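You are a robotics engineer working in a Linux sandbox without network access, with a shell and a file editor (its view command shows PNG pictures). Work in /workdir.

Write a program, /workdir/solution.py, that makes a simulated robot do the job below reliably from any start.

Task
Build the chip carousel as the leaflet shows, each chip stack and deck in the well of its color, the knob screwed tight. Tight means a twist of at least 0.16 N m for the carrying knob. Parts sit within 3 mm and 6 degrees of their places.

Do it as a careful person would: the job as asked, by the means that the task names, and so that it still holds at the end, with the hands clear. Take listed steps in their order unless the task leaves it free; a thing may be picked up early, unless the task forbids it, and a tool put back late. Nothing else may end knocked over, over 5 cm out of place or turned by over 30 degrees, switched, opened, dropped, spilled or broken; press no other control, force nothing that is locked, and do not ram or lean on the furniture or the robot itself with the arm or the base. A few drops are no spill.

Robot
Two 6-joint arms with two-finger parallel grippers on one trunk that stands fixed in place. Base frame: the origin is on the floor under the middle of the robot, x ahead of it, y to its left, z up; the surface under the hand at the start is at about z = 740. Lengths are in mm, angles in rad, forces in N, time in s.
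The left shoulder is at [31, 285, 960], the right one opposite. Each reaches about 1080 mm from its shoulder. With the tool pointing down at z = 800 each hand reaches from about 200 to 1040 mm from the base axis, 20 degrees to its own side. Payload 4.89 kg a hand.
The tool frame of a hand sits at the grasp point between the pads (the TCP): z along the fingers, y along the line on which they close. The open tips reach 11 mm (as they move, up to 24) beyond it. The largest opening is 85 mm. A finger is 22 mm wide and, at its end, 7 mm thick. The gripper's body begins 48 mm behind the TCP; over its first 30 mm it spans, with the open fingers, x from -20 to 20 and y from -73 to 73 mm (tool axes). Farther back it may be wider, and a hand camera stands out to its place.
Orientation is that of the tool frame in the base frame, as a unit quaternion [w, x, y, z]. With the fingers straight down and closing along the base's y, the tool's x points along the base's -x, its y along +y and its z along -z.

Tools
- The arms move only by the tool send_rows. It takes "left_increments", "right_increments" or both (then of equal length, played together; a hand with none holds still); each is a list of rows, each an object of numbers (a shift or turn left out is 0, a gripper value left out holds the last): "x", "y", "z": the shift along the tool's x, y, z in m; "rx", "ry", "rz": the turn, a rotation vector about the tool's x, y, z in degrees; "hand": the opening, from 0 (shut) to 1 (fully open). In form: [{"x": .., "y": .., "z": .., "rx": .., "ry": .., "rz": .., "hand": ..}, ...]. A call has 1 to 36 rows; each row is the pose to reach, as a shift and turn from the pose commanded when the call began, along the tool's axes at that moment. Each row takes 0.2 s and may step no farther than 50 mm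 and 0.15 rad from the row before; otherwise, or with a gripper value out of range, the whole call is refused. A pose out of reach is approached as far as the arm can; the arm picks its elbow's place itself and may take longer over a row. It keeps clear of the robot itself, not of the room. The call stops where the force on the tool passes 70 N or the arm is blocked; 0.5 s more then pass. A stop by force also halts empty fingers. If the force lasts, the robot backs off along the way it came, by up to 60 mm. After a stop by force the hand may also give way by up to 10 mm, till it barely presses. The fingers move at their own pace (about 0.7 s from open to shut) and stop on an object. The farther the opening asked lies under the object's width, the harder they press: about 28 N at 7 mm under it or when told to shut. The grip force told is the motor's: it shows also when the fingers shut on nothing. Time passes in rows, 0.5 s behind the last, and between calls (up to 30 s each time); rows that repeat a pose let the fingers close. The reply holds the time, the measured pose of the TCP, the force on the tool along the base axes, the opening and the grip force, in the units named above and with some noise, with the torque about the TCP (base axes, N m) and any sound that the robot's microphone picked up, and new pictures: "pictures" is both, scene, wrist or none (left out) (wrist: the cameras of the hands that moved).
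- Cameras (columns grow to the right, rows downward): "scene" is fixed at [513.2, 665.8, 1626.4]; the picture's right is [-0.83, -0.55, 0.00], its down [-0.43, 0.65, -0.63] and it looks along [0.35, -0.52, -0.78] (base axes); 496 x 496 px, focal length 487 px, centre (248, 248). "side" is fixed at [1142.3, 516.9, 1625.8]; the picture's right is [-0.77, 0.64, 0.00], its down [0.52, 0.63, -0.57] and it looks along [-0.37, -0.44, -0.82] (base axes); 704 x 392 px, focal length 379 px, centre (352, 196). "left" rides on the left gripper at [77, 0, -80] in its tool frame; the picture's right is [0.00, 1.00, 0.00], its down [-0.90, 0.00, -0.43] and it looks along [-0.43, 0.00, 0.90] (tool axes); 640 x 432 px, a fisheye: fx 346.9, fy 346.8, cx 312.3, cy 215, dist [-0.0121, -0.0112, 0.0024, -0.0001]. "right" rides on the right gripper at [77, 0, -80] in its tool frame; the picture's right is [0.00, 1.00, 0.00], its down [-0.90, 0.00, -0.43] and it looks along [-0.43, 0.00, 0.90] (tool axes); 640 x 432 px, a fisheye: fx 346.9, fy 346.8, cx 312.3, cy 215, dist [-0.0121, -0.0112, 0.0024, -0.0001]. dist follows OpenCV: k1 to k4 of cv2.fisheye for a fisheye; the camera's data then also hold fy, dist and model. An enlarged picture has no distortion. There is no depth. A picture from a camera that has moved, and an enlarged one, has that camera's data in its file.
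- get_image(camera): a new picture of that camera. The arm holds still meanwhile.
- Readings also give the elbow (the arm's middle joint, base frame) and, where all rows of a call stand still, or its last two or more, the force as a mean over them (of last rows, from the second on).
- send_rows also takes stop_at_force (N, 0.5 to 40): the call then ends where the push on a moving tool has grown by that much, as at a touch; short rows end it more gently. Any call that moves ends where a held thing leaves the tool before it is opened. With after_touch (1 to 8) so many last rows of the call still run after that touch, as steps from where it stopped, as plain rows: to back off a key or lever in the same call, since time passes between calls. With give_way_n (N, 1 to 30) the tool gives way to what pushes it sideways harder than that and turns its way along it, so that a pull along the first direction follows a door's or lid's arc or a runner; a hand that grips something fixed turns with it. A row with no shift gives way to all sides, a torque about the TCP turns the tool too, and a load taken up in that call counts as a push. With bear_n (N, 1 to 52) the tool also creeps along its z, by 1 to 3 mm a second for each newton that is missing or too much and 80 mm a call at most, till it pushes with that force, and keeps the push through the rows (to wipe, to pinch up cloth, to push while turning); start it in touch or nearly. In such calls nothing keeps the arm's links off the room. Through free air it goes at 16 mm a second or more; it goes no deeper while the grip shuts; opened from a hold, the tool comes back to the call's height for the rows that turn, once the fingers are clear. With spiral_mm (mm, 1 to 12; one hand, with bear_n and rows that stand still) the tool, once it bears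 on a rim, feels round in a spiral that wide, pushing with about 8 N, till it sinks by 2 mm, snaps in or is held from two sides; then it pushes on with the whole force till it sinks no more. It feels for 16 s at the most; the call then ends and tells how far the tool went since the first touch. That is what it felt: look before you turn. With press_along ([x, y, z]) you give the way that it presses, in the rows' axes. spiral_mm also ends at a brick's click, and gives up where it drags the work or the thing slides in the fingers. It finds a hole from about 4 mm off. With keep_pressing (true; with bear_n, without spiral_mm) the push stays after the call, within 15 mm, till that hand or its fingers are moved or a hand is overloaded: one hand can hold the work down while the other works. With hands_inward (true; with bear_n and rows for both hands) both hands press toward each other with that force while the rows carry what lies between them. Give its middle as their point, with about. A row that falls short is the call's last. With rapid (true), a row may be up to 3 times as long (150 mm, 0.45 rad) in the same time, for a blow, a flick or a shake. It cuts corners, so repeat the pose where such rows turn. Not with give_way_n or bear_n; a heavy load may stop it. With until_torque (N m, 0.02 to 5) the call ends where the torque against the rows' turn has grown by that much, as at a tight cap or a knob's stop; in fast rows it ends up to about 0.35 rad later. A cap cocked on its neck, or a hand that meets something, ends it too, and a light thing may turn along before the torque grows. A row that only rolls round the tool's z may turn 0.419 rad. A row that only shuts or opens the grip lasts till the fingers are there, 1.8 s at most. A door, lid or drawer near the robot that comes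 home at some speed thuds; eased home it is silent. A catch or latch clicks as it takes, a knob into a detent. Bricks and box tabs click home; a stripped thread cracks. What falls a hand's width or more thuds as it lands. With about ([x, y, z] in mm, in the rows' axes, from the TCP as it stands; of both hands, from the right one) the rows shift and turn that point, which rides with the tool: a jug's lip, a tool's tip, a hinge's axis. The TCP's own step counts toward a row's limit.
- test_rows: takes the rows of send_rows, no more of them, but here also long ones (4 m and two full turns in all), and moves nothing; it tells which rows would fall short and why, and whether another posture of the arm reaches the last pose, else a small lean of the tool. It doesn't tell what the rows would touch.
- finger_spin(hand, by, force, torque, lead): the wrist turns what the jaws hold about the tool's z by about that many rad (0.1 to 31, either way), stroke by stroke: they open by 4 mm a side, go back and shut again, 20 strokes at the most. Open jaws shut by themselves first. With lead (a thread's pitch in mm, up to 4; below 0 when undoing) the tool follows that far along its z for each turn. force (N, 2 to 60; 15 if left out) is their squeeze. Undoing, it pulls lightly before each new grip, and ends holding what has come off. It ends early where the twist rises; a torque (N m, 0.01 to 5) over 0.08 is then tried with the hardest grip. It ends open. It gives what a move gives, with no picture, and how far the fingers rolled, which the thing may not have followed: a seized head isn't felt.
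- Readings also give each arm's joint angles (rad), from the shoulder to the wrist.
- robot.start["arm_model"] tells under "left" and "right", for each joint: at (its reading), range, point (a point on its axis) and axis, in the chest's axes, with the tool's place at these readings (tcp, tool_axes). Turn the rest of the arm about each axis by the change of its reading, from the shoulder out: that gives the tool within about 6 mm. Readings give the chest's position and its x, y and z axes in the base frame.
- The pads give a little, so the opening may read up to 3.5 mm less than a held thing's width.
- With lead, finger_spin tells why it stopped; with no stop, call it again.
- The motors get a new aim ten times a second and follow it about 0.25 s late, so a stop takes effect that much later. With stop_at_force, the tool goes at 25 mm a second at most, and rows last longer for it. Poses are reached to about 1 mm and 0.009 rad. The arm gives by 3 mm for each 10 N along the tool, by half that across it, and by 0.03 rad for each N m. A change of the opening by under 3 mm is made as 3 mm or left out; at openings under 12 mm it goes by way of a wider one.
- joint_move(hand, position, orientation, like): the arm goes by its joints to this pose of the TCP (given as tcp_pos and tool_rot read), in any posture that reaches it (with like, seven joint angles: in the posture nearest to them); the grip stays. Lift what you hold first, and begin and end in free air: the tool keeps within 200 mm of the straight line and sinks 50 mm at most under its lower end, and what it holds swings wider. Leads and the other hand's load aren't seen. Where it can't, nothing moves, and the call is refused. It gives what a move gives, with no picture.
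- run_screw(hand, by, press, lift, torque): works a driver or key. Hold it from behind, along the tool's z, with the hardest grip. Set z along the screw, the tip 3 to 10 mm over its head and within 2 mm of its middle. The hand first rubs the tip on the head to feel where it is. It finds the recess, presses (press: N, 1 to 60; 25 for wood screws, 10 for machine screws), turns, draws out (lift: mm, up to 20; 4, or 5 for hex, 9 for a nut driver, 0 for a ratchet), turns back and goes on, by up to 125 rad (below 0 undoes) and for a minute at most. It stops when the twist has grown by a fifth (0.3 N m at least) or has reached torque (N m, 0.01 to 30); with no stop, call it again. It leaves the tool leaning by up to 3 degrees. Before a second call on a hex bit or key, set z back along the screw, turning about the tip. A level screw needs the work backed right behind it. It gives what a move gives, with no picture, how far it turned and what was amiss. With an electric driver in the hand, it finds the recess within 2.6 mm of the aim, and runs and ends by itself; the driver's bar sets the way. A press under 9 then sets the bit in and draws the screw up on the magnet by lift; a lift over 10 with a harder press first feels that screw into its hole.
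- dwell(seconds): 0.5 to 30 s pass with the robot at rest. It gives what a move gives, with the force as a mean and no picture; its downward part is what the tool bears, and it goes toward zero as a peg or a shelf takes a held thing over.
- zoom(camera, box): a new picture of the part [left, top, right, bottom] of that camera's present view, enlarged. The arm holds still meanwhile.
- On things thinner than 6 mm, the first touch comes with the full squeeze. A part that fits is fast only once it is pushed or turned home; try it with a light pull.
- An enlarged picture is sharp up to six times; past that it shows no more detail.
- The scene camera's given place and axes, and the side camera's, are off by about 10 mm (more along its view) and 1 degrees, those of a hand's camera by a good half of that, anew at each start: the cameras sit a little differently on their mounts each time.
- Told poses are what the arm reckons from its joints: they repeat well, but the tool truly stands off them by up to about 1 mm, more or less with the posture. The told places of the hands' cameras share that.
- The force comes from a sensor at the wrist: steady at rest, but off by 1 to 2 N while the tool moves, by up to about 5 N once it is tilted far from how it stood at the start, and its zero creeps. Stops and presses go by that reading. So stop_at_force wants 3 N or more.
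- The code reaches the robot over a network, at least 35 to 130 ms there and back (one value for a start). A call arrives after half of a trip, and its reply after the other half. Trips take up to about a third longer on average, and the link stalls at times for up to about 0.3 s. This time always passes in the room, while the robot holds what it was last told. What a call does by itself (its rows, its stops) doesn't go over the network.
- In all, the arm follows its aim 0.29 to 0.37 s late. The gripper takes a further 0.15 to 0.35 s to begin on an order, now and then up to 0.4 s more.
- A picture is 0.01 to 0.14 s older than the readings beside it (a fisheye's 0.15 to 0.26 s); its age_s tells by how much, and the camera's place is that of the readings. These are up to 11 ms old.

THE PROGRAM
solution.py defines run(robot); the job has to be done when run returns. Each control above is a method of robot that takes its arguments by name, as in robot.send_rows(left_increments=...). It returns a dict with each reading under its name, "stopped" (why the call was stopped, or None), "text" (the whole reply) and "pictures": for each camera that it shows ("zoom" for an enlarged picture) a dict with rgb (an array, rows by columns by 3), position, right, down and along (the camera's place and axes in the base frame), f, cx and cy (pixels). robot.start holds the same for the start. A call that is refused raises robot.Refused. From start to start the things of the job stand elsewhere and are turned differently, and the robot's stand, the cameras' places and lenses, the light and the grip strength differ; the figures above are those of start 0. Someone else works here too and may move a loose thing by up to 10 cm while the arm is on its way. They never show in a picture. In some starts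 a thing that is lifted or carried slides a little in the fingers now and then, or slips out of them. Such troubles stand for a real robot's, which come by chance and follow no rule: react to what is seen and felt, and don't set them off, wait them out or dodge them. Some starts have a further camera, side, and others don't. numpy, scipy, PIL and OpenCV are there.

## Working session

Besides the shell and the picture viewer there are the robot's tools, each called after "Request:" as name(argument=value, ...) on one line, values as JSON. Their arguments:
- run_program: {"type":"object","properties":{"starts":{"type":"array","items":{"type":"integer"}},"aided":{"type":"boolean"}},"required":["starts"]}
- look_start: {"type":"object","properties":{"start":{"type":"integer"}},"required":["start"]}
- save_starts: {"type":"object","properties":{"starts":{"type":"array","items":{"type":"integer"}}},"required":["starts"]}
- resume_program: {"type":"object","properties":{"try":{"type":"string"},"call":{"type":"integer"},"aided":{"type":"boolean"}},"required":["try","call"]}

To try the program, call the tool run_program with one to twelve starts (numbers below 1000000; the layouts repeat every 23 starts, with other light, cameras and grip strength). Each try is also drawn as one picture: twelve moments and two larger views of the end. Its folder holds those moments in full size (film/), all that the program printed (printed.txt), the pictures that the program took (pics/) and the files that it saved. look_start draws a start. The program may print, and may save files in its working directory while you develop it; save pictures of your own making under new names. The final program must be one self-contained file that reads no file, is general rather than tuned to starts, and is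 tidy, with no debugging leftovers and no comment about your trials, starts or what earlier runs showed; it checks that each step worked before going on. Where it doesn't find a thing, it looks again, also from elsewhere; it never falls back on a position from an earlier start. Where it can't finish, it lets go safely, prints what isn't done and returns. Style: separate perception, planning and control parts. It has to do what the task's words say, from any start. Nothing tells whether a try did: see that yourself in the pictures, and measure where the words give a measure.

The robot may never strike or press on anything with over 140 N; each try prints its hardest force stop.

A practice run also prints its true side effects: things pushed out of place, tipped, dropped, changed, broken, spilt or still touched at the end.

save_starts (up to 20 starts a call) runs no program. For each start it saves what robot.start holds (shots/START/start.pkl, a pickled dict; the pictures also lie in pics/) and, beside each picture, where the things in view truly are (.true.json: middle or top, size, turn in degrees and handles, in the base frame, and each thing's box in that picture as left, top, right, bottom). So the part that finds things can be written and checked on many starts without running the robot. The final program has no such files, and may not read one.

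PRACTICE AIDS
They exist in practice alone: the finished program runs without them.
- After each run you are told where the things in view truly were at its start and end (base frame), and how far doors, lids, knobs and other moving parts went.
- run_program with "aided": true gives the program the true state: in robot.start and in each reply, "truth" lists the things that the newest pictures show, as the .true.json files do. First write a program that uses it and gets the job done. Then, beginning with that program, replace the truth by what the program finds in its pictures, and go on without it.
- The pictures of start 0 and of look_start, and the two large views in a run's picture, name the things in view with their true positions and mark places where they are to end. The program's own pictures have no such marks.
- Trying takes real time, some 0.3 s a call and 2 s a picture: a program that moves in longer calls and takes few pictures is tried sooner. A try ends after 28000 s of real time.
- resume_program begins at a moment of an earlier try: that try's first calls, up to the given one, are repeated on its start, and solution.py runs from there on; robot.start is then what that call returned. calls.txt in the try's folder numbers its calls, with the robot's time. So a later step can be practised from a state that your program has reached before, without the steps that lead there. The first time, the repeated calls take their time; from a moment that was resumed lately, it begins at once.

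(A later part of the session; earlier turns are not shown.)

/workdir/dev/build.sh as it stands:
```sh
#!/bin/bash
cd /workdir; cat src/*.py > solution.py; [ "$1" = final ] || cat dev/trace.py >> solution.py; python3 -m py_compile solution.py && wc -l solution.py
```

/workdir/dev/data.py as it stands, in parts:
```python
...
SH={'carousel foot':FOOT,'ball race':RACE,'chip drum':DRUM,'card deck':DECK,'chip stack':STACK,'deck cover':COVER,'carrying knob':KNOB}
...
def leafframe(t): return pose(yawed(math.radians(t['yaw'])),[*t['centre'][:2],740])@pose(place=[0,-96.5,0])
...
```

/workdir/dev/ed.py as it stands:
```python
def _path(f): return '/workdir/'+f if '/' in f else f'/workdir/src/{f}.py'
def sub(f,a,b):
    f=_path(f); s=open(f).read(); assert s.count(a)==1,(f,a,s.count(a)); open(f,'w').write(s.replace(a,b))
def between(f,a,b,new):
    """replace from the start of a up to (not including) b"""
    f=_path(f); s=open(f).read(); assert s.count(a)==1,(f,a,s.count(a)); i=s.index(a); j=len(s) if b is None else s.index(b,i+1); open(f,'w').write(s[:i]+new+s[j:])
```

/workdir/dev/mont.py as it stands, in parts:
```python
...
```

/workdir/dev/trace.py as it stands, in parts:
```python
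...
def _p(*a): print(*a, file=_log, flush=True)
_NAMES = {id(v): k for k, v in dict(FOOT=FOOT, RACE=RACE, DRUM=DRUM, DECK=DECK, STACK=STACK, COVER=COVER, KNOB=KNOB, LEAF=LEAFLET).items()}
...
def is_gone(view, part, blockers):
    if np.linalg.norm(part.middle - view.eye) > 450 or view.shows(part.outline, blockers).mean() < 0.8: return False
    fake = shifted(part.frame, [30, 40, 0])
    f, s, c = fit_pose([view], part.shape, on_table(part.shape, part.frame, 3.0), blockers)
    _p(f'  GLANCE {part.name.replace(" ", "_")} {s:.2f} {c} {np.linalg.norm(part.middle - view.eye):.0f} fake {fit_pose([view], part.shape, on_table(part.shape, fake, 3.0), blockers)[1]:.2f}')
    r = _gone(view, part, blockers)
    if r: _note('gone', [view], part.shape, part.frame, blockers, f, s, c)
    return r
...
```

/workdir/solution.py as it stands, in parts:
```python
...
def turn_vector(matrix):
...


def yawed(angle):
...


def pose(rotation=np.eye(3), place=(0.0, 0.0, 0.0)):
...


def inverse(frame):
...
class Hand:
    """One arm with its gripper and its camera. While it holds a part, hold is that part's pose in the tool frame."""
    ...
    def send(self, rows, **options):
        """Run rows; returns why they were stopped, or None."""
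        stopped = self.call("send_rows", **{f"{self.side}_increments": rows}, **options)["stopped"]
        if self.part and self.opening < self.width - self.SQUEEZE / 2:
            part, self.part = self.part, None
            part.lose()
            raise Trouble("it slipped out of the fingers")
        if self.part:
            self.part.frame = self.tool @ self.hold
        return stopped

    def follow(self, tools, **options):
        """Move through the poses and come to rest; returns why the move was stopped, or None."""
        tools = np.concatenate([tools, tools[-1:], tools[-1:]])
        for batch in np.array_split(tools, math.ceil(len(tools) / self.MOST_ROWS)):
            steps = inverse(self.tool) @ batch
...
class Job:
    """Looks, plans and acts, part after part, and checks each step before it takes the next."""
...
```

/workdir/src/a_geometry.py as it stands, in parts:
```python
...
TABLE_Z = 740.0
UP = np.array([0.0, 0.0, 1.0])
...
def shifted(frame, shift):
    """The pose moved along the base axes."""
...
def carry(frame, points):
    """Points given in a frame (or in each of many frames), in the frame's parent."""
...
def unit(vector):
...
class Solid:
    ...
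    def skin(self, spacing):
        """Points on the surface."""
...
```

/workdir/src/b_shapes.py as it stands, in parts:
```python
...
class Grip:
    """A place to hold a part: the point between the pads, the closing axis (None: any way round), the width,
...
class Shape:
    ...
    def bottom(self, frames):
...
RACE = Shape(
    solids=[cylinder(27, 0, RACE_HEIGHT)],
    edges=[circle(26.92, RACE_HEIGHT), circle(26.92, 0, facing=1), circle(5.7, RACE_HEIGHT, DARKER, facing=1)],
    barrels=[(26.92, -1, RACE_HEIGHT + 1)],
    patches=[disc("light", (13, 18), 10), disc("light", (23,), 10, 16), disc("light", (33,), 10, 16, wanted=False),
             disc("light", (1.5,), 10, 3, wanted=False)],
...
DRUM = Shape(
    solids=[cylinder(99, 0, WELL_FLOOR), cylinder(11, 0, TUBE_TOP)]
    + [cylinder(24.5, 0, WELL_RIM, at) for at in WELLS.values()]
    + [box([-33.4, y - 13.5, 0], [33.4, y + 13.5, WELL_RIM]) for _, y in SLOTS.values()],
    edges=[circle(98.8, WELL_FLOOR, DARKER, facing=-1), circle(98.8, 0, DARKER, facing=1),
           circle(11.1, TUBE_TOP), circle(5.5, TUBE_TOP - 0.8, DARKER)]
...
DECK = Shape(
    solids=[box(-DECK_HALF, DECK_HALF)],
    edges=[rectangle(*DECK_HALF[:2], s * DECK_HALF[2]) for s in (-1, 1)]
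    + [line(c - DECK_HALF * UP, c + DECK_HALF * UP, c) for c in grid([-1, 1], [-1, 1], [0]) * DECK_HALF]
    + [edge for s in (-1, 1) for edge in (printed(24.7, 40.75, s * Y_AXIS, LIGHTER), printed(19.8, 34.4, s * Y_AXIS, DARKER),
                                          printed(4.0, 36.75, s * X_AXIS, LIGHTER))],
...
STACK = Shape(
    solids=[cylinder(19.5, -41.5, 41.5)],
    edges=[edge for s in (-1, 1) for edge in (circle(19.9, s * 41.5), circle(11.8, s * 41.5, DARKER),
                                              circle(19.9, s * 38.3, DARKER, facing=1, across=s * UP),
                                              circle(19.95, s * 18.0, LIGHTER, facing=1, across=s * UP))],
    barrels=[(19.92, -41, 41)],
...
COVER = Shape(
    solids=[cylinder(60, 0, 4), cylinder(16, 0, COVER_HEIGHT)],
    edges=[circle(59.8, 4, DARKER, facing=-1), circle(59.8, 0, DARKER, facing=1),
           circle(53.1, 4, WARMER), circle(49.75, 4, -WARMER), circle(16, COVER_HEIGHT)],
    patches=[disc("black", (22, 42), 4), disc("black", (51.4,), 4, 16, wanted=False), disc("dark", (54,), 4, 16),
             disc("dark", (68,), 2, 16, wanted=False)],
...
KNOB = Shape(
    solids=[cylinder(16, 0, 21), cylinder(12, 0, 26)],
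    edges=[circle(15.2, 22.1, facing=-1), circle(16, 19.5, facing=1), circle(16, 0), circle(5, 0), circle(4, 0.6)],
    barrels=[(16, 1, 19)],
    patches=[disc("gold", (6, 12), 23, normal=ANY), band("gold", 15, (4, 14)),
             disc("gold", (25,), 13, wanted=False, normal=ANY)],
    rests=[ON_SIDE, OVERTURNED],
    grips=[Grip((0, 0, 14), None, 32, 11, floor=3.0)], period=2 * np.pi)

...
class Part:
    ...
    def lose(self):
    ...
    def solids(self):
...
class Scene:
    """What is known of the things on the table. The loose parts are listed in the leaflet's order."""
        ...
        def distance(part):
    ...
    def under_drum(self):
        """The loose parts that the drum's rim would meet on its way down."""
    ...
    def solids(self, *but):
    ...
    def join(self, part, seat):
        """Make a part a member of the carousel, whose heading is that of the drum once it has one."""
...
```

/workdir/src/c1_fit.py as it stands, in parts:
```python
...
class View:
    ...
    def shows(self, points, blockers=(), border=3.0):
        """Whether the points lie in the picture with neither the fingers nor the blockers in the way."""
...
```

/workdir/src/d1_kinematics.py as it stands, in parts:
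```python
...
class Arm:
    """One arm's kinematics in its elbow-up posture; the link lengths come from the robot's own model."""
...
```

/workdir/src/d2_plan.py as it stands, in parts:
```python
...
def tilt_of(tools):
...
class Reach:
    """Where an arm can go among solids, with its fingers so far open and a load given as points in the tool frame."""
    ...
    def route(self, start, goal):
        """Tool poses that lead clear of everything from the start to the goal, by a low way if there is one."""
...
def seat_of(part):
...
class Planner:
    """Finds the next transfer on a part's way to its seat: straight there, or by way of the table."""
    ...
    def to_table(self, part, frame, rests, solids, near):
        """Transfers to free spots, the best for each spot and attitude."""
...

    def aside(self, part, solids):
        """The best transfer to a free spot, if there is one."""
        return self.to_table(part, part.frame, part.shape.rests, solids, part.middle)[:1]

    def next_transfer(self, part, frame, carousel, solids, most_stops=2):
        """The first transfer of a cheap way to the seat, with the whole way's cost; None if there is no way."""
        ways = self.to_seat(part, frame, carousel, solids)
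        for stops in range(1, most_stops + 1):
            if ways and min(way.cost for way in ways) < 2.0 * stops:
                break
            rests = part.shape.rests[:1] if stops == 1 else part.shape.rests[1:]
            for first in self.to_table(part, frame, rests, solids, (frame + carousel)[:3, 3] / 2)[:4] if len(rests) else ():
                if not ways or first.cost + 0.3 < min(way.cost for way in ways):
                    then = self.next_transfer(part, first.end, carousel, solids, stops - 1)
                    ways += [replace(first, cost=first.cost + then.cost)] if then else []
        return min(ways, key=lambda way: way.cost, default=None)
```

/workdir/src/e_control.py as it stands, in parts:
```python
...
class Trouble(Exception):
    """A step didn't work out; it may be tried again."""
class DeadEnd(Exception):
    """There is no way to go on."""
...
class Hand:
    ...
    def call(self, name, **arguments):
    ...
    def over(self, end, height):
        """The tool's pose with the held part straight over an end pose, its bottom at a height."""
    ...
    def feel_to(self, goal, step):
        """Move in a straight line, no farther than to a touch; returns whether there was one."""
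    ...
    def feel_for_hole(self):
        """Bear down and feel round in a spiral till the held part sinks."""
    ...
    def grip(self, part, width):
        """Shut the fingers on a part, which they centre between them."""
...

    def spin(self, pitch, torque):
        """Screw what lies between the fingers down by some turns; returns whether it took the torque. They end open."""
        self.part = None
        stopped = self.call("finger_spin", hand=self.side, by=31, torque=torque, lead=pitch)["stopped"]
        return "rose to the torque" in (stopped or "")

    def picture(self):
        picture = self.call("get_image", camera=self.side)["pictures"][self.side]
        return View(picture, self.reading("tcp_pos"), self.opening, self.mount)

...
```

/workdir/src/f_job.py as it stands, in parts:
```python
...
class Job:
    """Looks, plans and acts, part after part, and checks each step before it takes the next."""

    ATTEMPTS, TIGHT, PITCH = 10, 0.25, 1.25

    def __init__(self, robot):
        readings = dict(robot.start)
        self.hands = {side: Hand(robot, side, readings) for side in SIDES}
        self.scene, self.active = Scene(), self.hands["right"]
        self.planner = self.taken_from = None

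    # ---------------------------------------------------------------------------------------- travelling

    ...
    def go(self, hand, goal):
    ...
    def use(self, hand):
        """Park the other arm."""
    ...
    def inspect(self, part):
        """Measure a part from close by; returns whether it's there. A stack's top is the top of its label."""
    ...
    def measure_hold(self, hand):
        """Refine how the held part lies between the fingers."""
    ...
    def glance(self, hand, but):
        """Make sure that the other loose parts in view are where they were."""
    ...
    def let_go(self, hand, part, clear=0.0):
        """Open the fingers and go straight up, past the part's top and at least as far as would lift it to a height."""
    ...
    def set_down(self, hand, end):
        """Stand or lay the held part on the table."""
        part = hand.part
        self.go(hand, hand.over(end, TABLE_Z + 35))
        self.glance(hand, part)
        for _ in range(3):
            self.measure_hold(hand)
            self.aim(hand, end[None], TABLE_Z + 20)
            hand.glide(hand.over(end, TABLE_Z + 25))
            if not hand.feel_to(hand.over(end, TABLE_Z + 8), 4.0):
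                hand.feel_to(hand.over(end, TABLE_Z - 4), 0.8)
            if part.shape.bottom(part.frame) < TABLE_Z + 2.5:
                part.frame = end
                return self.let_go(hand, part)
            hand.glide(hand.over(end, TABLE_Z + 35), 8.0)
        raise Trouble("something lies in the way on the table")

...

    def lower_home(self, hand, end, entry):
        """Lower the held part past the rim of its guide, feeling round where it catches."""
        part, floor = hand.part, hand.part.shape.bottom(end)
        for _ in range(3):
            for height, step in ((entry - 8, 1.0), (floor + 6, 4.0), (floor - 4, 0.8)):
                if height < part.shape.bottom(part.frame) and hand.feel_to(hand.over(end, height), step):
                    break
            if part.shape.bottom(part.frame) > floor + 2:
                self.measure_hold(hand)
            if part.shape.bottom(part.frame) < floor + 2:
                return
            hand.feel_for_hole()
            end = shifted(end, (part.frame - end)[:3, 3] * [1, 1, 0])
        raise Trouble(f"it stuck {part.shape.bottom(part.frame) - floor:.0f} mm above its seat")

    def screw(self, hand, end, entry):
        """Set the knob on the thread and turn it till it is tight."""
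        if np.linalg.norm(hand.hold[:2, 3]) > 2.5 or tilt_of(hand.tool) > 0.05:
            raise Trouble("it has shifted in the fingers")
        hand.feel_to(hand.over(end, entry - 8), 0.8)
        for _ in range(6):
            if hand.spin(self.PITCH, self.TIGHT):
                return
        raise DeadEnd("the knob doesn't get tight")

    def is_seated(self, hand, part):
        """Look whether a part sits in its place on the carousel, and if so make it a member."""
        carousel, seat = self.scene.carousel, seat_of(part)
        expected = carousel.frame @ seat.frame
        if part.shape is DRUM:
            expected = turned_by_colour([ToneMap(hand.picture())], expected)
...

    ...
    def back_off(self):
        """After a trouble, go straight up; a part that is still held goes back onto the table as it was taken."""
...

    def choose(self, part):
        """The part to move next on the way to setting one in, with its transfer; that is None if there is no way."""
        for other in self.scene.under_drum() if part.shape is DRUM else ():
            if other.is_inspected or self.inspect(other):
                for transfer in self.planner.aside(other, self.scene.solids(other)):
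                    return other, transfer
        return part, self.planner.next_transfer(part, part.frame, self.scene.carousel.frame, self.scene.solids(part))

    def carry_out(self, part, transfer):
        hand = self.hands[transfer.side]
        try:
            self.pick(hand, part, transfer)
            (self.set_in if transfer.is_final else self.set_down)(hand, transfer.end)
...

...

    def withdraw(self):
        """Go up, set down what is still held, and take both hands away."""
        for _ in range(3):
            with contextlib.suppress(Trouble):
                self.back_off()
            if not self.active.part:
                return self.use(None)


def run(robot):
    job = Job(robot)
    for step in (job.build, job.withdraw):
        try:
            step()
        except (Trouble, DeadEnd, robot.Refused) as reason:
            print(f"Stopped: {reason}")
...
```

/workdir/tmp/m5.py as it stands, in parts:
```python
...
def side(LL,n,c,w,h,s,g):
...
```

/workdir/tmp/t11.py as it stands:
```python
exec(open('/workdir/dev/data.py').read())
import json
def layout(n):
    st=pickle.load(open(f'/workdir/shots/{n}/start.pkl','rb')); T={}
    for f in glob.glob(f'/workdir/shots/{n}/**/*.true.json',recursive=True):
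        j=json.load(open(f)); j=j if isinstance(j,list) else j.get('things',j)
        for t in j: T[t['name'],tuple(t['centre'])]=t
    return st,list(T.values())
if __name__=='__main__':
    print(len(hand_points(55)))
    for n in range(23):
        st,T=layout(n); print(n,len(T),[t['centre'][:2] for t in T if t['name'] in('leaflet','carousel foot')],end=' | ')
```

View /workdir/tmp/a.png

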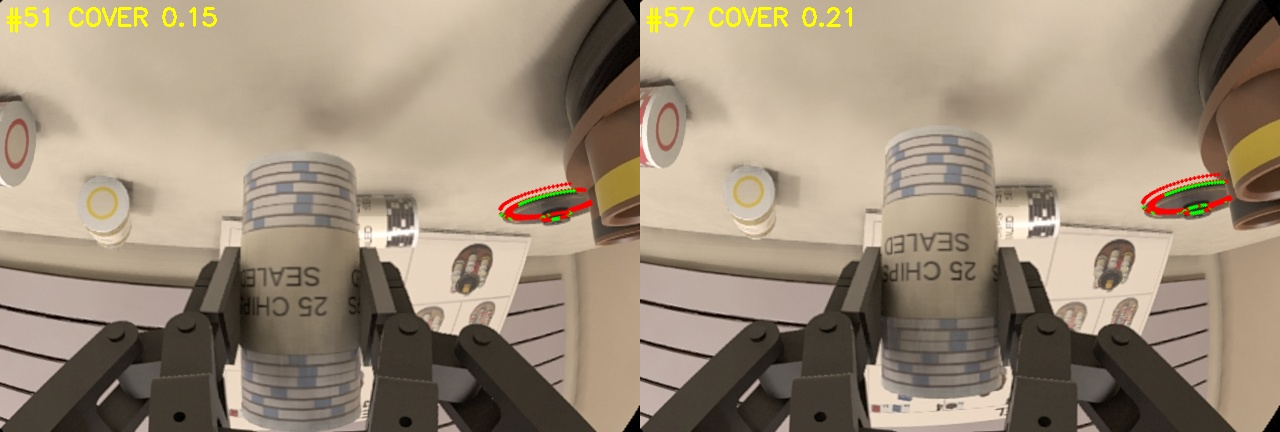

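```bash
cd /workdir; python3 - <<'E'
exec(open('/workdir/dev/ed.py').read())
sub('c2_find','''    if np.linalg.norm(part.middle - view.eye) > 450 or view.shows(part.outline, blockers).mean() < 0.8:
''','''    way = view.eye - part.middle
    if np.linalg.norm(way) > 400 or unit(way)[2] < 0.45 or view.shows(part.outline, blockers).mean() < 0.8:
''')
sub('dev/trace.py','''    if np.linalg.norm(part.middle - view.eye) > 450 or view''','''    if np.linalg.norm(part.middle - view.eye) > 400 or unit(view.eye - part.middle)[2] < .45 or view''')
sub('f_job','''        """Stand or lay the held part on the table."""
        part = hand.part
        self.go(hand, hand.over(end, TABLE_Z + 35))
        self.glance(hand, part)
        for _ in range(3):
''','''        """Stand or lay the held part on the table. Where it touches early, it may have slid in the fingers."""
        part = hand.part
        self.go(hand, hand.over(end, TABLE_Z + 35))
        self.glance(hand, part)
        for allowance in (2.5, 2.5, self.MOST_SLIDE):
''')
sub('f_job','''            if part.shape.bottom(part.frame) < TABLE_Z + 2.5:''','''            if part.shape.bottom(part.frame) < TABLE_Z + allowance:''')
sub('f_job','''    ATTEMPTS, TIGHT, PITCH = 10, 0.25, 1.25
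''','''    ATTEMPTS = 10
    MOST_SLIDE = 12.0  # how far a part may have slid in the fingers unseen
    TIGHT, PITCH = 0.25, 1.25  # the knob's torque in N m, and its thread's pitch
''')
between('f_job','    def lower_home','    def is_seated','''    def lower_home(self, hand, end, entry):
        """Lower the held part past the rim of its guide, feeling round where it catches."""
        part, floor = hand.part, hand.part.shape.bottom(end)
        for allowance in (2.0, 2.0, self.MOST_SLIDE, self.MOST_SLIDE):
            for height, step in ((entry - 8, 1.0), (floor + 6, 4.0), (floor - 4, 0.8)):
                if height < part.shape.bottom(part.frame) and hand.feel_to(hand.over(end, height), step):
                    break
            if part.shape.bottom(part.frame) > floor + allowance:
                self.measure_hold(hand)
            if part.shape.bottom(part.frame) < floor + allowance:
                return
            hand.feel_for_hole()
            end = shifted(end, (part.frame - end)[:3, 3] * [1, 1, 0])
        raise Trouble(f"it stuck {part.shape.bottom(part.frame) - floor:.0f} mm above its seat")

    def screw(self, hand, end, entry):
        """Set the knob on the thread and turn it till it is tight."""
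        if np.linalg.norm(hand.hold[:2, 3]) > 2.5 or tilt_of(hand.tool) > 0.05:
            raise Trouble("it has shifted in the fingers")
        hand.feel_to(hand.over(end, entry - 8), 0.8)
        hand.screw(self.PITCH, self.TIGHT)

''')
between('e_control','    def spin(','    def picture','''    def screw(self, pitch, torque):
        """Screw the held part down till it takes the torque. The fingers end open."""
        part, self.part = self.part, None
        for _ in range(6):
            stopped = self.call("finger_spin", hand=self.side, by=31, torque=torque, lead=pitch)["stopped"]
            if "rose to the torque" in (stopped or ""):
                return
            if self.opening < self.width - self.SQUEEZE / 2:
                part.lose()
                raise Trouble("it fell off the thread")
        raise DeadEnd(f"the {part.name} doesn't get tight")

''')
between('f_job','    def withdraw','def run','''    def withdraw(self):
        """Go up, set down what is still held, if need be on whatever lies below, and take both hands away."""
        hand = self.active
        for _ in range(3):
            with contextlib.suppress(Trouble):
                self.back_off()
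            if not hand.part:
                break
        else:
            hand.feel_to(shifted(hand.tool, (TABLE_Z - hand.part.shape.bottom(hand.part.frame)) * UP), 2.0)
            self.let_go(hand, hand.part)
        self.use(None)


''')
E
dev/build.sh; cat tmp/t12.py | head -30
```

```text
1989 solution.py
__name__='x'; exec(open('/workdir/tmp/t11.py').read())
LF={int(r[-2:])%23:[t for t in pickle.load(open(r+'/log.pkl','rb'))['truth'] if t['name']=='leaflet'] for r in RUNS}
rng=np.random.default_rng(int(os.environ.get('SEED',0)))
for n in map(int,sys.argv[1:]):
    st,T=layout(n); t0=time.time(); arms=[Arm(h,st) for h in('left','right')]
    cols=['white','red','blue','green','yellow','black']; dc=['red','blue']; P=[]; rng.shuffle(cols); rng.shuffle(dc)
    for t in T:
        if t['name']=='leaflet': continue
        sh=SH[t['name']]; p=Part(t['name'].split()[1][:4],sh,cols.pop() if sh is STACK else dc.pop() if sh is DECK else None); p.frame=tframe(t)
        if sh is STACK and rng.random()<.5: p.frame=p.frame@pose(OVERTURNED)
        P.append(p)
    foot=[p for p in P if p.shape is FOOT][0]; P.remove(foot)
    lt=[t for t in T if t['name']=='leaflet'] or LF.get(n) or [dict(yaw=-90,centre=[max(foot.frame[0,3]+335,max(p.frame[0,3] for p in P if abs(p.frame[1,3]-foot.frame[1,3])<250)+135),foot.frame[1,3]])]
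    leaf=Part('l',LEAFLET); leaf.frame=leafframe(lt[0])
    outline=cv2.convexHull(np.float32([p.frame[:2,3] for p in P+[foot]]))[:,0]
    pl=Planner(arms,outline); members=[(FOOT,pose())]; car=foot; out=[]; worst=0
    for p in sorted(P,key=lambda p:([RACE,DRUM,DECK,STACK,COVER,KNOB].index(p.shape),np.linalg.norm(p.middle-foot.middle))):
        s=p.name[:2]+':'
        for k in range(4):
            solids=[x for q in P+[car,leaf] if q is not p for x in q.solids]; t1=time.time()
            tr=pl.next_transfer(p,p.frame,car.frame,solids); worst=max(worst,time.time()-t1)
            if tr is None: s+='FAIL'+str(p.frame[:2,3]); break
            arm=arms[tr.side=='right']; hold=inverse(tr.pick)@tr.start; place=tr.end@inverse(hold)
            rt=Reach(arm,solids,tr.grip.width,carry(hold,p.shape.skin[::3])).route(shifted(tr.pick,tr.pick_rise*UP),shifted(place,tr.end_rise*UP))
            s+=f'{tr.side[0].upper()}{np.degrees(tilt_of(tr.pick)):.0f}/{np.degrees(tilt_of(place)):.0f}'+('' if rt is not None else 'NOROUTE')+('>' if not tr.is_final else '')
            p.frame=tr.end
            if tr.is_final: break
        P.remove(p)
        if p.shape is DRUM and tr: car.frame=shifted(p.frame,-28*UP)
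        members.append((p.shape,seat_of(p).frame)); car.shape=Assembly(members); out.append(s)
```

```bash
cd /workdir; python3 - <<'E'
exec(open('/workdir/dev/ed.py').read())
sub('e_control','''        if self.part and self.opening < self.width - self.SQUEEZE / 2:
            part, self.part = self.part, None
            part.lose()
            raise Trouble("it slipped out of the fingers")
        if self.part:
            self.part.frame = self.tool @ self.hold
        return stopped
''','''        if self.part:
            self.part.frame = self.tool @ self.hold
        if self.part and self.opening < self.width - self.SQUEEZE / 2:
            self.part.lose()
            self.part = None
            raise Trouble("it slipped out of the fingers")
        return stopped
''')
E
cat > dev/inject.py <<'E'


# ---- dev fault injection (not part of the final program)
_F = dict(rng=None, armed=None, done=set(), shift=None)
_RATE = {'RACE': .4, 'DRUM': .3, 'DECK': .35, 'STACK': .2, 'COVER': .5, 'KNOB': .6}
_grip, _follow, _line_up = Hand.grip, Hand.follow, Job.line_up
def _rng(hand):
    if _F['rng'] is None: _F['rng'] = np.random.default_rng(int(abs(hand.robot.start['left_tcp_pos'][0] * 1000 + hand.robot.start['pictures']['left']['f'] * 1e4)) + _SEED)
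    return _F['rng']
def _grip2(self, part, width):
    _grip(self, part, width); r = _rng(self); _F['armed'] = None
    if part.name not in _F['done'] and r.random() < _RATE[_NAMES[id(part.shape)]]:
        _F['done'].add(part.name); _F['armed'] = [int(r.random() < .6), int(r.integers(3, 8))]
def _follow2(self, tools, **o):
    a = _F['armed']
    if a and self.part and not o:
        if a[0] > 0: a[0] -= 1
        else:
            _F['armed'] = None; batch = tools[:a[1]]; steps = inverse(self.tool) @ batch
            rows = [dict(zip(("x", "y", "z", "rx", "ry", "rz"), row)) for row in np.c_[steps[:, :3, 3] / 1000, np.degrees(turn_vector(steps[:, :3, :3]))].tolist()]
            for row in rows[-3:]: row['hand'] = min((self.width + 10) / 85, 1)
            part = self.part; self.send(rows); self.part = None; part.lose()
            print(f'INJECT {part.name} after {len(rows)} rows at {part.last_at}'); _p('INJECT', part.name, part.last_at)
            raise Trouble('dropped')
    return _follow(self, tools, **o)
def _line_up2(self, hand, end):
    r = _rng(hand)
    if _F['shift'] is None: _F['shift'] = int(r.integers(1, 11))
    if len(self.scene.loose) == _F['shift']:
        _F['shift'] = -1; d = yawed(r.random() * 6.3)[:, 0] * r.uniform(30, 95)
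        self.scene.carousel.frame = shifted(self.scene.carousel.frame, d) @ pose(yawed(r.uniform(-.4, .4))); end = shifted(end, d)
        print('INJECT carousel', d, hand.part.name); _p('INJECT carousel', d)
    return _line_up(self, hand, end)
Hand.grip, Hand.follow, Job.line_up = _grip2, _follow2, _line_up2
E
cat > dev/build.sh <<'E'
#!/bin/bash
cd /workdir; cat src/*.py > solution.py; [ "$1" = final ] || cat dev/trace.py >> solution.py
[ "$1" = inject ] && { cat dev/inject.py >> solution.py; echo "_SEED = ${2:-0}" >> solution.py; }
python3 -m py_compile solution.py && wc -l solution.py
E
dev/build.sh
```

```text
1989 solution.py
```

Request:
run_program(starts=[109,112,113], aided=true)

```text
start 109: the program ran to its end; ended at 1091 s after 521 calls; force stops 0; side effects: none; picture: runs/015_start109/film.png
truly, at the start (base frame, mm): carousel foot middle [805.0, 250.0, 818.0], turned -90.0 degrees; ball race middle [707.0, 440.0, 745.0], turned 61.0 degrees; chip stack middle [875.0, 101.0, 760.0], turned -46.0 degrees; chip stack middle [985.0, 55.0, 760.0], turned -42.0 degrees; chip stack middle [734.0, 91.0, 760.0], turned 28.0 degrees; chip stack middle [790.0, 1.0, 760.0], turned -130.0 degrees; chip stack middle [697.0, -72.0, 760.0], turned -73.0 degrees; chip stack middle [611.0, 196.0, 760.0], turned 4.0 degrees; card deck middle [1062.0, -70.0, 785.0], turned 178.0 degrees; card deck middle [608.0, 37.0, 785.0], turned 107.0 degrees; chip drum middle [837.0, 617.0, 790.0], turned 176.0 degrees; deck cover middle [971.0, 380.0, 748.0], turned -86.0 degrees; carrying knob middle [876.0, -168.0, 753.0], turned -174.0 degrees
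truly, at the end (base frame, mm): carousel foot middle [805.0, 250.0, 818.0], turned -90.0 degrees; ball race middle [805.0, 249.0, 763.0], turned 75.0 degrees; chip stack middle [748.0, 296.0, 815.0], turned 2.0 degrees; chip stack middle [737.0, 223.0, 815.0], turned -80.0 degrees; chip stack middle [793.0, 177.0, 815.0], turned -115.0 degrees; chip stack middle [862.0, 203.0, 815.0], turned -176.0 degrees; chip stack middle [874.0, 277.0, 815.0], turned -129.0 degrees; chip stack middle [817.0, 324.0, 815.0], turned -132.0 degrees; card deck middle [823.0, 272.0, 819.0], turned -39.0 degrees; card deck middle [786.0, 227.0, 819.0], turned 141.0 degrees; chip drum middle [805.0, 250.0, 818.0], turned 141.0 degrees; deck cover middle [805.0, 249.0, 876.0], turned -99.0 degrees; carrying knob middle [894.0, -223.0, 753.0], turned 46.0 degrees
ball race: the ball race isn't where it was
knob: it slipped out of the fingers
Stopped: found no way to set in the knob
Not done: knob
calls 521 cpu 96

start 112: the program ran to its end; ended at 1201 s after 535 calls; force stops 0; side effects: none; picture: runs/015_start112/film.png
truly, at the start (base frame, mm): carousel foot middle [805.0, 200.0, 818.0], turned -90.0 degrees; ball race middle [641.0, 299.0, 745.0], turned -81.0 degrees; chip stack middle [615.0, 188.0, 760.0], turned -133.0 degrees; chip stack middle [958.0, 59.0, 760.0], turned -133.0 degrees; chip stack middle [712.0, -3.0, 760.0], turned 43.0 degrees; chip stack middle [848.0, -5.0, 760.0], turned 126.0 degrees; chip stack middle [732.0, -190.0, 760.0], turned 119.0 degrees; chip stack middle [911.0, 342.0, 760.0], turned -31.0 degrees; card deck middle [898.0, -120.0, 785.0], turned 32.0 degrees; card deck middle [857.0, 70.0, 785.0], turned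 16.0 degrees; chip drum middle [711.0, 512.0, 790.0], turned 138.0 degrees; deck cover middle [966.0, 481.0, 748.0], turned 171.0 degrees; carrying knob middle [949.0, 170.0, 753.0], turned -55.0 degrees
truly, at the end (base frame, mm): carousel foot middle [805.0, 200.0, 818.0], turned -90.0 degrees; ball race middle [804.0, 200.0, 763.0], turned -65.0 degrees; chip stack middle [767.0, 262.0, 815.0], turned -51.0 degrees; chip stack middle [731.0, 198.0, 815.0], turned -7.0 degrees; chip stack middle [770.0, 134.0, 815.0], turned 26.0 degrees; chip stack middle [843.0, 136.0, 815.0], turned 167.0 degrees; chip stack middle [880.0, 202.0, 815.0], turned -162.0 degrees; chip stack middle [841.0, 265.0, 815.0], turned -148.0 degrees; card deck middle [830.0, 215.0, 819.0], turned 121.0 degrees; card deck middle [781.0, 185.0, 819.0], turned 121.0 degrees; chip drum middle [805.0, 200.0, 818.0], turned 121.0 degrees; deck cover middle [805.0, 200.0, 876.0], turned 143.0 degrees; carrying knob middle [805.0, 200.0, 898.0], turned -4.0 degrees
The carousel is built and its knob is tight.
calls 535 cpu 96

start 113: the program ran to its end; ended at 1107 s after 492 calls; force stops 0; side effects: none; picture: runs/015_start113/film.png
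truly, at the start (base frame, mm): carousel foot middle [755.0, 100.0, 818.0], turned -90.0 degrees; ball race middle [596.0, 267.0, 745.0], turned 71.0 degrees; chip stack middle [767.0, -179.0, 760.0], turned -54.0 degrees; chip stack middle [592.0, 122.0, 760.0], turned -117.0 degrees; chip stack middle [938.0, -93.0, 760.0], turned -152.0 degrees; chip stack middle [642.0, -241.0, 760.0], turned -143.0 degrees; chip stack middle [559.0, 33.0, 760.0], turned 86.0 degrees; chip stack middle [772.0, -73.0, 760.0], turned -64.0 degrees; card deck middle [867.0, -141.0, 785.0], turned -147.0 degrees; card deck middle [597.0, -38.0, 785.0], turned 154.0 degrees; chip drum middle [672.0, 458.0, 790.0], turned -57.0 degrees; deck cover middle [896.0, 260.0, 748.0], turned -85.0 degrees; carrying knob middle [899.0, 46.0, 753.0], turned -30.0 degrees
truly, at the end (base frame, mm): carousel foot middle [755.0, 100.0, 818.0], turned -90.0 degrees; ball race middle [756.0, 100.0, 763.0], turned 71.0 degrees; chip stack middle [755.0, 26.0, 815.0], turned 150.0 degrees; chip stack middle [819.0, 62.0, 815.0], turned 164.0 degrees; chip stack middle [820.0, 136.0, 815.0], turned -145.0 degrees; chip stack middle [755.0, 173.0, 815.0], turned -31.0 degrees; chip stack middle [691.0, 137.0, 815.0], turned 164.0 degrees; chip stack middle [691.0, 63.0, 815.0], turned -166.0 degrees; card deck middle [726.0, 100.0, 819.0], turned -90.0 degrees; card deck middle [784.0, 100.0, 819.0], turned -90.0 degrees; chip drum middle [755.0, 100.0, 818.0], turned -91.0 degrees; deck cover middle [755.0, 100.0, 876.0], turned -106.0 degrees; carrying knob middle [755.0, 100.0, 898.0], turned -148.0 degrees
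The carousel is built and its knob is tight.
calls 492 cpu 92
```

```bash
cd /workdir; awk '/^INSTALL knob/{p=1} p' runs/015_start109/trace.txt | cut -c1-200 | grep -v GLANCE| tail -22; N=$(grep "FIT.*KNOB" runs/015_start109/trace.txt | sed 's/.*FIT#\([0-9]*\).*/\1/' | tail -2); python3 dev/mont.py 2 432 1 $(for n in $N; do printf "runs/015_start109/fit%03d.jpg " $n; done)
```

```text
  508 t1065.1 r send_r n3  at[ 873.7 -166.6  820.6] w47.7 F[ 0.  -0.2  0.7] T[1. 3. 1.] 
  509 t1068.9 r send_r n15 {'stop_at_force': 4.0} at[ 873.1 -166.8  769.2] w47.7 F[-0.6 -0.1  1. ] T[ 0. -4.  2.] 
  FIT#121 rest:measure KNOB s0.77 c70 at[ 875.4 -165.7  752.5] d[-0.5  0.4 -0. ] r[0. 0. 0.] ERR[-0.6  2.3 -0.5] tilt0/0.0
  511 t1070.5 r send_r n3 {'stop_at_force': 4.0} at[ 872.7 -166.   768.3] w47.7 F[-0.3 -0.4  0.9] T[5. 0. 3.] 
  512 t1072.1 r send_r n1  at[ 872.6 -166.1  768.4] w31.7 F[-1.1 -0.9  1.5] T[ 3. -7.  2.] 
  513 t1073.1 r send_r n1  at[ 872.6 -166.   768.4] w31.7 F[-1.  -0.8  1.7] T[ 4. -6.  2.] 
  514 t1074.8 r send_r n7  at[ 872.8 -166.1  820.9] w22.7 F[-0.5 -0.1  0. ] T[ 0. -3. -1.] stopped in row 7 (right hand): the held thing left the tool
!! pick it slipped out of the fingers
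BACK_OFF
  515 t1077.4 r send_r n9  at[ 872.7 -166.   870.8] w22.7 F[-0.7  0.2 -0.1] T[-3. -7. -1.] 
FIND knob
  516 t1079.2 r send_r n5  at[ 861.  -165.5  916.5] w22.4 F[-0.1 -0.4 -0.1] T[ 3.  1. -1.] 
  IDENTIFY knob 1 (array([ 895.3, -224.1,  740.2]), array([0., 0., 1.]))
  FIT#122 find KNOB s0.00 c0 at[ 895.6 -224.1  753.2] d[0. 0. 0.] r[0. 0. 0.] ERR[ 1.6 -1.1  0.2] tilt180/0.0
INSPECT knob
  518 t1081.1 r send_r n4  at[ 881.1 -224.7  907.2] w22.4 F[-0.4  0.5  0.4] T[-9. -2.  0.] 
  FIT#123 rest:inspect KNOB s0.82 c106 at[ 893.6 -222.6  753.3] d[-2.   1.5  0.1] r[  0. 180.   0.] ERR[-0.4  0.4  0.3] tilt180/180.0
NEXT_TRANSFER knob   
   -> None 1.1s
BACK_OFF
  520 t1085.8 r send_r n9  at[ 880.7 -224.1  957.4] w22.7 F[-0.1 -0.3 -0.2] T[ 3.  1. -1.] 
  521 t1090.7 r send_r n21  at[ 449.2 -500.1 1077.8] w22.4 F[ 0.7 -0.3  0.5] T[ 4. 12.  0.] 
```

View /workdir/tmp/a.png

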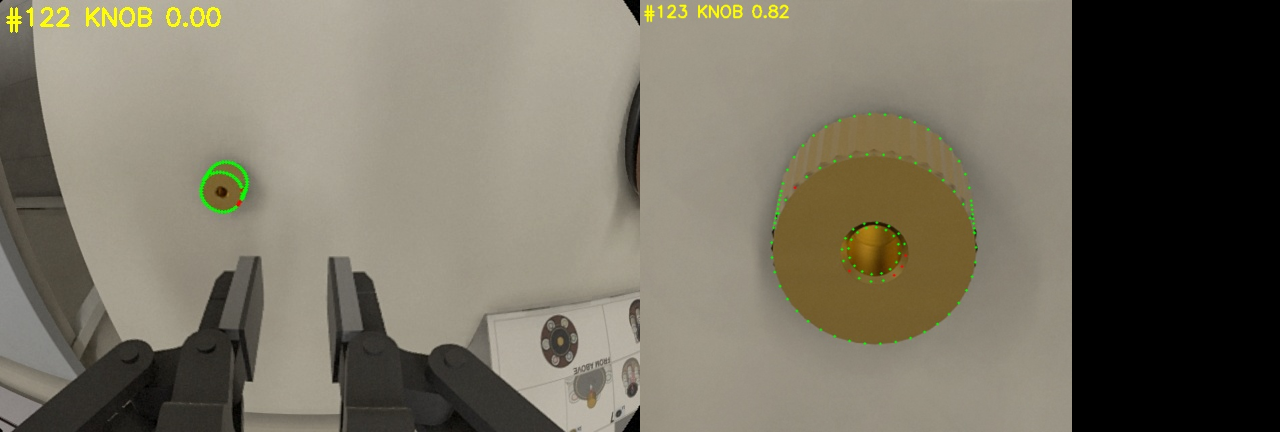

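```bash
cd /workdir; python3 - <<'E'
exec(open('/workdir/dev/ed.py').read())
sub('d2_plan','''            rests = part.shape.rests[:1] if stops == 1 else part.shape.rests[1:]
            for first in self.to_table(part, frame, rests, solids, (frame + carousel)[:3, 3] / 2)[:4] if len(rests) else ():
                if not ways or first.cost + 0.3 < min(way.cost for way in ways):
                    then = self.next_transfer(part, first.end, carousel, solids, stops - 1)
                    ways += [replace(first, cost=first.cost + then.cost)] if then else []
''','''            for rest in part.shape.rests[:1] if stops == 1 else part.shape.rests[1:]:
                for first in self.to_table(part, frame, rest[None], solids, (frame + carousel)[:3, 3] / 2)[:4]:
                    if not ways or first.cost + 0.3 < min(way.cost for way in ways):
                        then = self.next_transfer(part, first.end, carousel, solids, stops - 1)
                        ways += [replace(first, cost=first.cost + then.cost)] if then else []
''')
E
cat > tmp/t24.py <<'E'
import sys; A=sys.argv[1:]; sys.argv=sys.argv[:1]
__name__='x'; exec(open('/workdir/tmp/t11.py').read())
rng=np.random.default_rng(int(A[2]) if len(A)>2 else 0)
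shape={'knob':KNOB,'deck':DECK,'stack':STACK,'race':RACE,'cover':COVER}[A[0]]
for n in rng.permutation(23)[:int(A[1])]:
    st,T=layout(n); arms=[Arm(h,st) for h in('left','right')]
    P=[t for t in T if t['name']!='leaflet']; foot=[t for t in P if t['name']=='carousel foot'][0]
    outline=cv2.convexHull(np.float32([t['centre'][:2] for t in P]))[:,0]; pl=Planner(arms,outline)
    sc=Scene(); sc.carousel.frame=pose(yawed(rng.random()*6.3),[*foot['centre'][:2],740])
    p=[q for q in sc.loose if q.shape is shape][0]
    for q in sc.loose[:sc.loose.index(p)]: q.frame=sc.carousel.frame@seat_of(q).frame; sc.join(q,seat_of(q).frame)
    sc.leaflet.frame=leafframe(dict(yaw=-90,centre=[foot['centre'][0]+350,foot['centre'][1]]))
    s=''
    for rest in shape.rests[1:] if len(shape.rests)>1 else shape.rests:
        while 1:
            t=[t for t in P if SH[t['name']] is shape]; at=np.array(t[rng.integers(len(t))]['centre'][:2])+rng.normal(size=2)*50
            p.frame=pose(yawed(rng.random()*6.3),[*at,740])@rest
            if min(x.distance(p.outline).min() for x in sc.solids(p))>3: break
        s+=f' | {at.round()} d{np.linalg.norm(at-foot["centre"][:2]):.0f} '
        for k in range(4):
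            t1=time.time(); solids=sc.solids(p); tr=pl.next_transfer(p,p.frame,sc.carousel.frame,solids)
            if tr is None: s+='FAIL'; break
            arm=arms[tr.side=='right']; hold=inverse(tr.pick)@tr.start; place=tr.end@inverse(hold)
            rt=Reach(arm,solids,tr.grip.width,carry(hold,p.shape.skin[::3])).route(shifted(tr.pick,tr.pick_rise*UP),shifted(place,tr.end_rise*UP))
            s+=f'{tr.side[0].upper()}{np.degrees(tilt_of(tr.pick)):.0f}/{np.degrees(tilt_of(place)):.0f}'+('' if rt is not None else 'NOROUTE')+(f'({time.time()-t1:.0f}s)>' if not tr.is_final else '')
            p.frame=tr.end
            if tr.is_final: break
    print(n,s,flush=True)
E
python3 tmp/t24.py knob 14 > tmp/o1.txt & python3 tmp/t24.py deck 10 > tmp/o2.txt; wait; cat tmp/o1.txt tmp/o2.txt
```

```text
18  | [961.  60.] d256 R61/30(1s)>L0/0 | [938.  98.] d217 FAIL
4  | [ 670. -156.] d366 R60/30(1s)>L0/0 | [ 683. -175.] d382 FAIL
20  | [967. 137.] d173 L20/20(21s)>R61/30(4s)>L0/0 | [988. 245.] d189 FAIL
10  | [798.  88.] d138 L20/20(21s)>R60/30(1s)>L0/0 | [821. 115.] d128 R50/40(14s)>R60/30(1s)>L0/0
11  | [968. 146.] d162 FAIL | [988. 134.] d183 FAIL
2  | [522. 237.] d285 L60/30(0s)>L0/0 | [642. 234.] d313 L50/40(14s)>R60/30(1s)>L0/0
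21  | [978. 112.] d223 L60/30(1s)>L0/0 | [949.  15.] d212 FAIL
6  | [908.  15.] d243 L10/10(16s)>L61/30(3s)>L0/0 | [870. -19.] d236 R30/60(8s)>L60/30(1s)>L0/0
19  | [808. 120.] d157 L10/10(25s)>R60/30(2s)>L0/0 | [937.  50.] d289 FAIL
3  | [907. 135.] d184 L10/10(17s)>L61/30(4s)>L0/0 | [866.  16.] d229 FAIL
22  | [751. 194.] d169 L10/10(19s)>R60/30(1s)>L0/0 | [746. 138.] d131 L40/50(11s)>L60/30(1s)>L0/0
8  | [626.  21.] d220 L60/30(1s)>L0/0 | [744.  -2.] d163 FAIL
0  | [916. 194.] d146 L0/0(11s)>R60/30(1s)>L0/0 | [996. 181.] d208 FAIL
12  | [ 802. -146.] d360 R0/0(26s)>L61/30(4s)>L0/0 | [ 760. -146.] d350 L40/50(16s)>L60/30(1s)>L0/0
18  | [616. -76.] d309 L45/45(1s)>L0/0 | [553. -80.] d345 L40/50(1s)>L0/0
4  | [894. -89.] d321 R40/50(0s)>L0/0 | [910. -28.] d276 L30/60(3s)>L0/0
20  | [892. -81.] d294 R45/45(0s)>L0/0 | [933. 137.] d142 L10/10(3s)>L45/45(0s)>L0/0
10  | [605. 140.] d149 L40/50(0s)>L0/0 | [912. 221.] d176 L0/0(2s)>L50/40(0s)>L0/0
11  | [664. -76.] d274 L45/45(1s)>L0/0 | [645. -30.] d247 L40/50(1s)>L0/0
2  | [ 915. -375.] d525 R30/60(0s)>L0/0 | [ 933. -296.] d495 FAIL
21  | [ 688. -104.] d215 L35/55(1s)>L0/0 | [869. -41.] d182 L30/60(3s)>L0/0
6  | [ 611. -300.] d459 L45/45(1s)>L0/0 | [870. 150.] d165 L0/0(2s)>L45/45(0s)>L0/0
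19  | [916. 284.] d180 L40/50(1s)>L0/0 | [942. 257.] d206 L30/60(0s)>L0/0
3  | [497. 179.] d243 L45/45(1s)>L0/0 | [774.  -8.] d217 L50/40(0s)>L0/0
```

```bash
cd /workdir; python3 - <<'E'
exec(open('/workdir/dev/ed.py').read())
sub('b_shapes','''    grips=[Grip((0, 0, 14), None, 32, 11, floor=3.0)], period=2 * np.pi)''','''    grips=[Grip((0, 0, 14), None, 32, 11, floor=3.0), Grip((0, 0, 13), None, 32, 4)], period=2 * np.pi)''')
E
python3 tmp/t24.py knob 12 > tmp/o1.txt & python3 tmp/t24.py knob 12 5 > tmp/o2.txt; wait; cat tmp/o1.txt tmp/o2.txt
```

```text
18  | [961.  60.] d256 R40/50(0s)>L0/0 | [938.  98.] d217 FAIL
4  | [ 670. -156.] d366 R40/50(1s)>L0/0 | [ 683. -175.] d382 R45/45(14s)>L45/45(1s)>L0/0
20  | [967. 137.] d173 L20/20(3s)>L45/45(0s)>L0/0 | [988. 245.] d189 FAIL
10  | [798.  88.] d138 L20/20(7s)>L45/45(1s)>L0/0 | [821. 115.] d128 R50/40(9s)>L45/45(1s)>L0/0
11  | [968. 146.] d162 L10/10(2s)>L45/45(0s)>L0/0 | [988. 134.] d183 FAIL
2  | [522. 237.] d285 L40/50(0s)>L0/0 | [642. 234.] d313 L40/50(15s)>L45/45(1s)>L0/0
21  | [978. 112.] d223 L45/45(0s)>L0/0 | [949.  15.] d212 FAIL
6  | [908.  15.] d243 R45/45(1s)>L0/0 | [870. -19.] d236 R30/60(9s)>L45/45(1s)>L0/0
19  | [808. 120.] d157 L0/0(7s)>L45/45(1s)>L0/0 | [937.  50.] d289 FAIL
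3  | [907. 135.] d184 L10/10(6s)>L45/45(1s)>L0/0 | [866.  16.] d229 L40/51(11s)>L50/40(1s)>L0/0
22  | [751. 194.] d169 L10/10(4s)>L50/40(0s)>L0/0 | [746. 138.] d131 L35/55(8s)>L45/45(1s)>L0/0
8  | [626.  21.] d220 L40/50(0s)>L0/0 | [744.  -2.] d163 L50/40(9s)>L45/45(1s)>L0/0
18  | [889.  35.] d219 R40/50(0s)>L0/0 | [869.  57.] d188 FAIL
22  | [673. 222.] d152 L46/50(1s)>L0/0 | [700. 187.] d130 L40/50(8s)>L45/45(0s)>L0/0
11  | [913.  45.] d156 R32/30(4s)>L45/45(1s)>L0/0 | [970. 115.] d169 FAIL
3  | [882. 131.] d163 L0/0(4s)>L45/45(1s)>L0/0 | [932.  28.] d263 R35/55(8s)>L45/45(1s)>L0/0
9  | [982. 422.] d442 L16/10(3s)>L50/40(0s)>L0/0 | [942. 436.] d423 L45/45(5s)>L45/45(0s)>L0/0
6  | [857.  81.] d168 L40/50(1s)>L0/0 | [870.  12.] d215 R40/50(12s)>L45/45(1s)>L0/0
7  | [ 900. -160.] d231 R40/50(1s)>L0/0 | [ 865. -127.] d187 FAIL
17  | [ 812. -120.] d370 L42/50(1s)>L0/0 | [ 827. -225.] d475 L45/45(8s)>L50/40(1s)>L0/0
1  | [607. 224.] d199 L40/50(1s)>L0/0 | [655. 193.] d151 L45/45(10s)>L45/45(1s)>L0/0
19  | [939.  62.] d282 L30/60(1s)>L0/0 | [780.  78.] d186 R40/50(18s)>L45/45(1s)>L0/0
12  | [775. -99.] d307 R45/45(0s)>L0/0 | [772. -67.] d275 L40/50(12s)>L45/45(1s)>L0/0
21  | [986.  63.] d234 L20/20(3s)>L45/45(0s)>L0/0 | [944.  47.] d197 FAIL
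```

```bash
cd /workdir; python3 - <<'E'
exec(open('/workdir/dev/ed.py').read())
between('d2_plan','    def aside(','    def next_transfer','''    def aside(self, part, solids):
        """The best transfer to a free spot, or None."""
        return next(iter(self.to_table(part, part.frame, part.shape.rests, solids, part.middle)), None)

''')
between('f_job','    def choose(','    def carry_out','''    def choose(self, part):
        """The part to move next on the way to setting one in, with its transfer; that is None if there is no way.
        What lies in the drum's way is moved aside, and so is a part that is too hemmed in to be turned over."""
        planner, scene = self.planner, self.scene
        for other in scene.under_drum() if part.shape is DRUM else ():
            transfer = (other.is_inspected or self.inspect(other)) and planner.aside(other, scene.solids(other))
            if transfer:
                return other, transfer
        solids = scene.solids(part)
        return part, planner.next_transfer(part, part.frame, scene.carousel.frame, solids) or planner.aside(part, solids)

''')
s=open('/workdir/tmp/t24.py').read().replace("tr=pl.next_transfer(p,p.frame,sc.carousel.frame,solids)","tr=pl.next_transfer(p,p.frame,sc.carousel.frame,solids) or pl.aside(p,solids)").replace('range(4)','range(6)').replace("shape.rests[1:] if len","shape.rests[-1:] if len")
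open('/workdir/tmp/t24.py','w').write(s)
E
python3 tmp/t24.py knob 12 > tmp/o1.txt & python3 tmp/t24.py knob 12 5 > tmp/o2.txt; wait; cat tmp/o1.txt tmp/o2.txt; dev/build.sh inject 0
```

```text
18  | [961.  60.] d256 R50/41(9s)>L45/45(1s)>L0/0
4  | [ 698. -204.] d408 R50/41(13s)>L50/40(1s)>L0/0
20  | [960. 120.] d175 L20/20(5s)>L10/10(10s)>L10/10(11s)>L10/10(11s)>L10/10(12s)>L10/10(10s)>
10  | [758.  60.] d153 L10/10(12s)>L30/60(12s)>L45/45(1s)>L0/0
11  | [962. 152.] d156 L10/10(5s)>L0/0(5s)>L0/0(5s)>L0/0(5s)>L0/0(5s)>L0/0(5s)>
2  | [631. 326.] d394 L40/50(10s)>L45/45(1s)>L0/0
21  | [883. 119.] d130 L10/10(4s)>L0/0(4s)>L0/0(4s)>L0/0(4s)>L0/0(4s)>L0/0(4s)>
6  | [927.  31.] d252 L20/20(5s)>L10/10(8s)>L10/10(9s)>L10/10(8s)>L10/10(9s)>L10/10(9s)>
19  | [905.  24.] d289 L10/10(7s)>L60/33(5s)>L45/45(1s)>L0/0
3  | [930.  24.] d265 L20/20(4s)>L10/10(8s)>L10/10(8s)>L10/10(8s)>L10/10(7s)>L10/10(7s)>
22  | [644. 289.] d212 L40/50(8s)>L45/45(1s)>L0/0
8  | [ 771. -108.] d260 L50/40(7s)>L45/45(1s)>L0/0
18  | [889.  35.] d219 R50/40(10s)>L50/40(1s)>L0/0
22  | [666. 230.] d157 L0/0(13s)>L30/60(10s)>L45/45(1s)>L0/0
11  | [988. 154.] d183 L20/20(5s)>L45/45(5s)>L50/40(0s)>L0/0
3  | [846.  74.] d170 L35/55(10s)>L45/45(1s)>L0/0
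9  | [908. 379.] d358 L30/60(4s)>L45/45(1s)>L0/0
6  | [806. -55.] d229 L40/50(14s)>L45/45(1s)>L0/0
7  | [ 967. -136.] d246 R20/20(2s)>R10/10(3s)>R10/10(3s)>R10/10(3s)>R10/10(3s)>R10/10(3s)>
17  | [ 821. -166.] d417 L50/40(9s)>L50/40(1s)>L0/0
1  | [659. 180.] d138 L60/33(8s)>L40/50(1s)>L0/0
19  | [909.  33.] d284 R45/45(9s)>L45/45(1s)>L0/0
12  | [870. -47.] d297 R40/50(12s)>L45/45(1s)>L0/0
21  | [941.  88.] d187 L40/51(5s)>L45/45(1s)>L0/0
2027 solution.py
```

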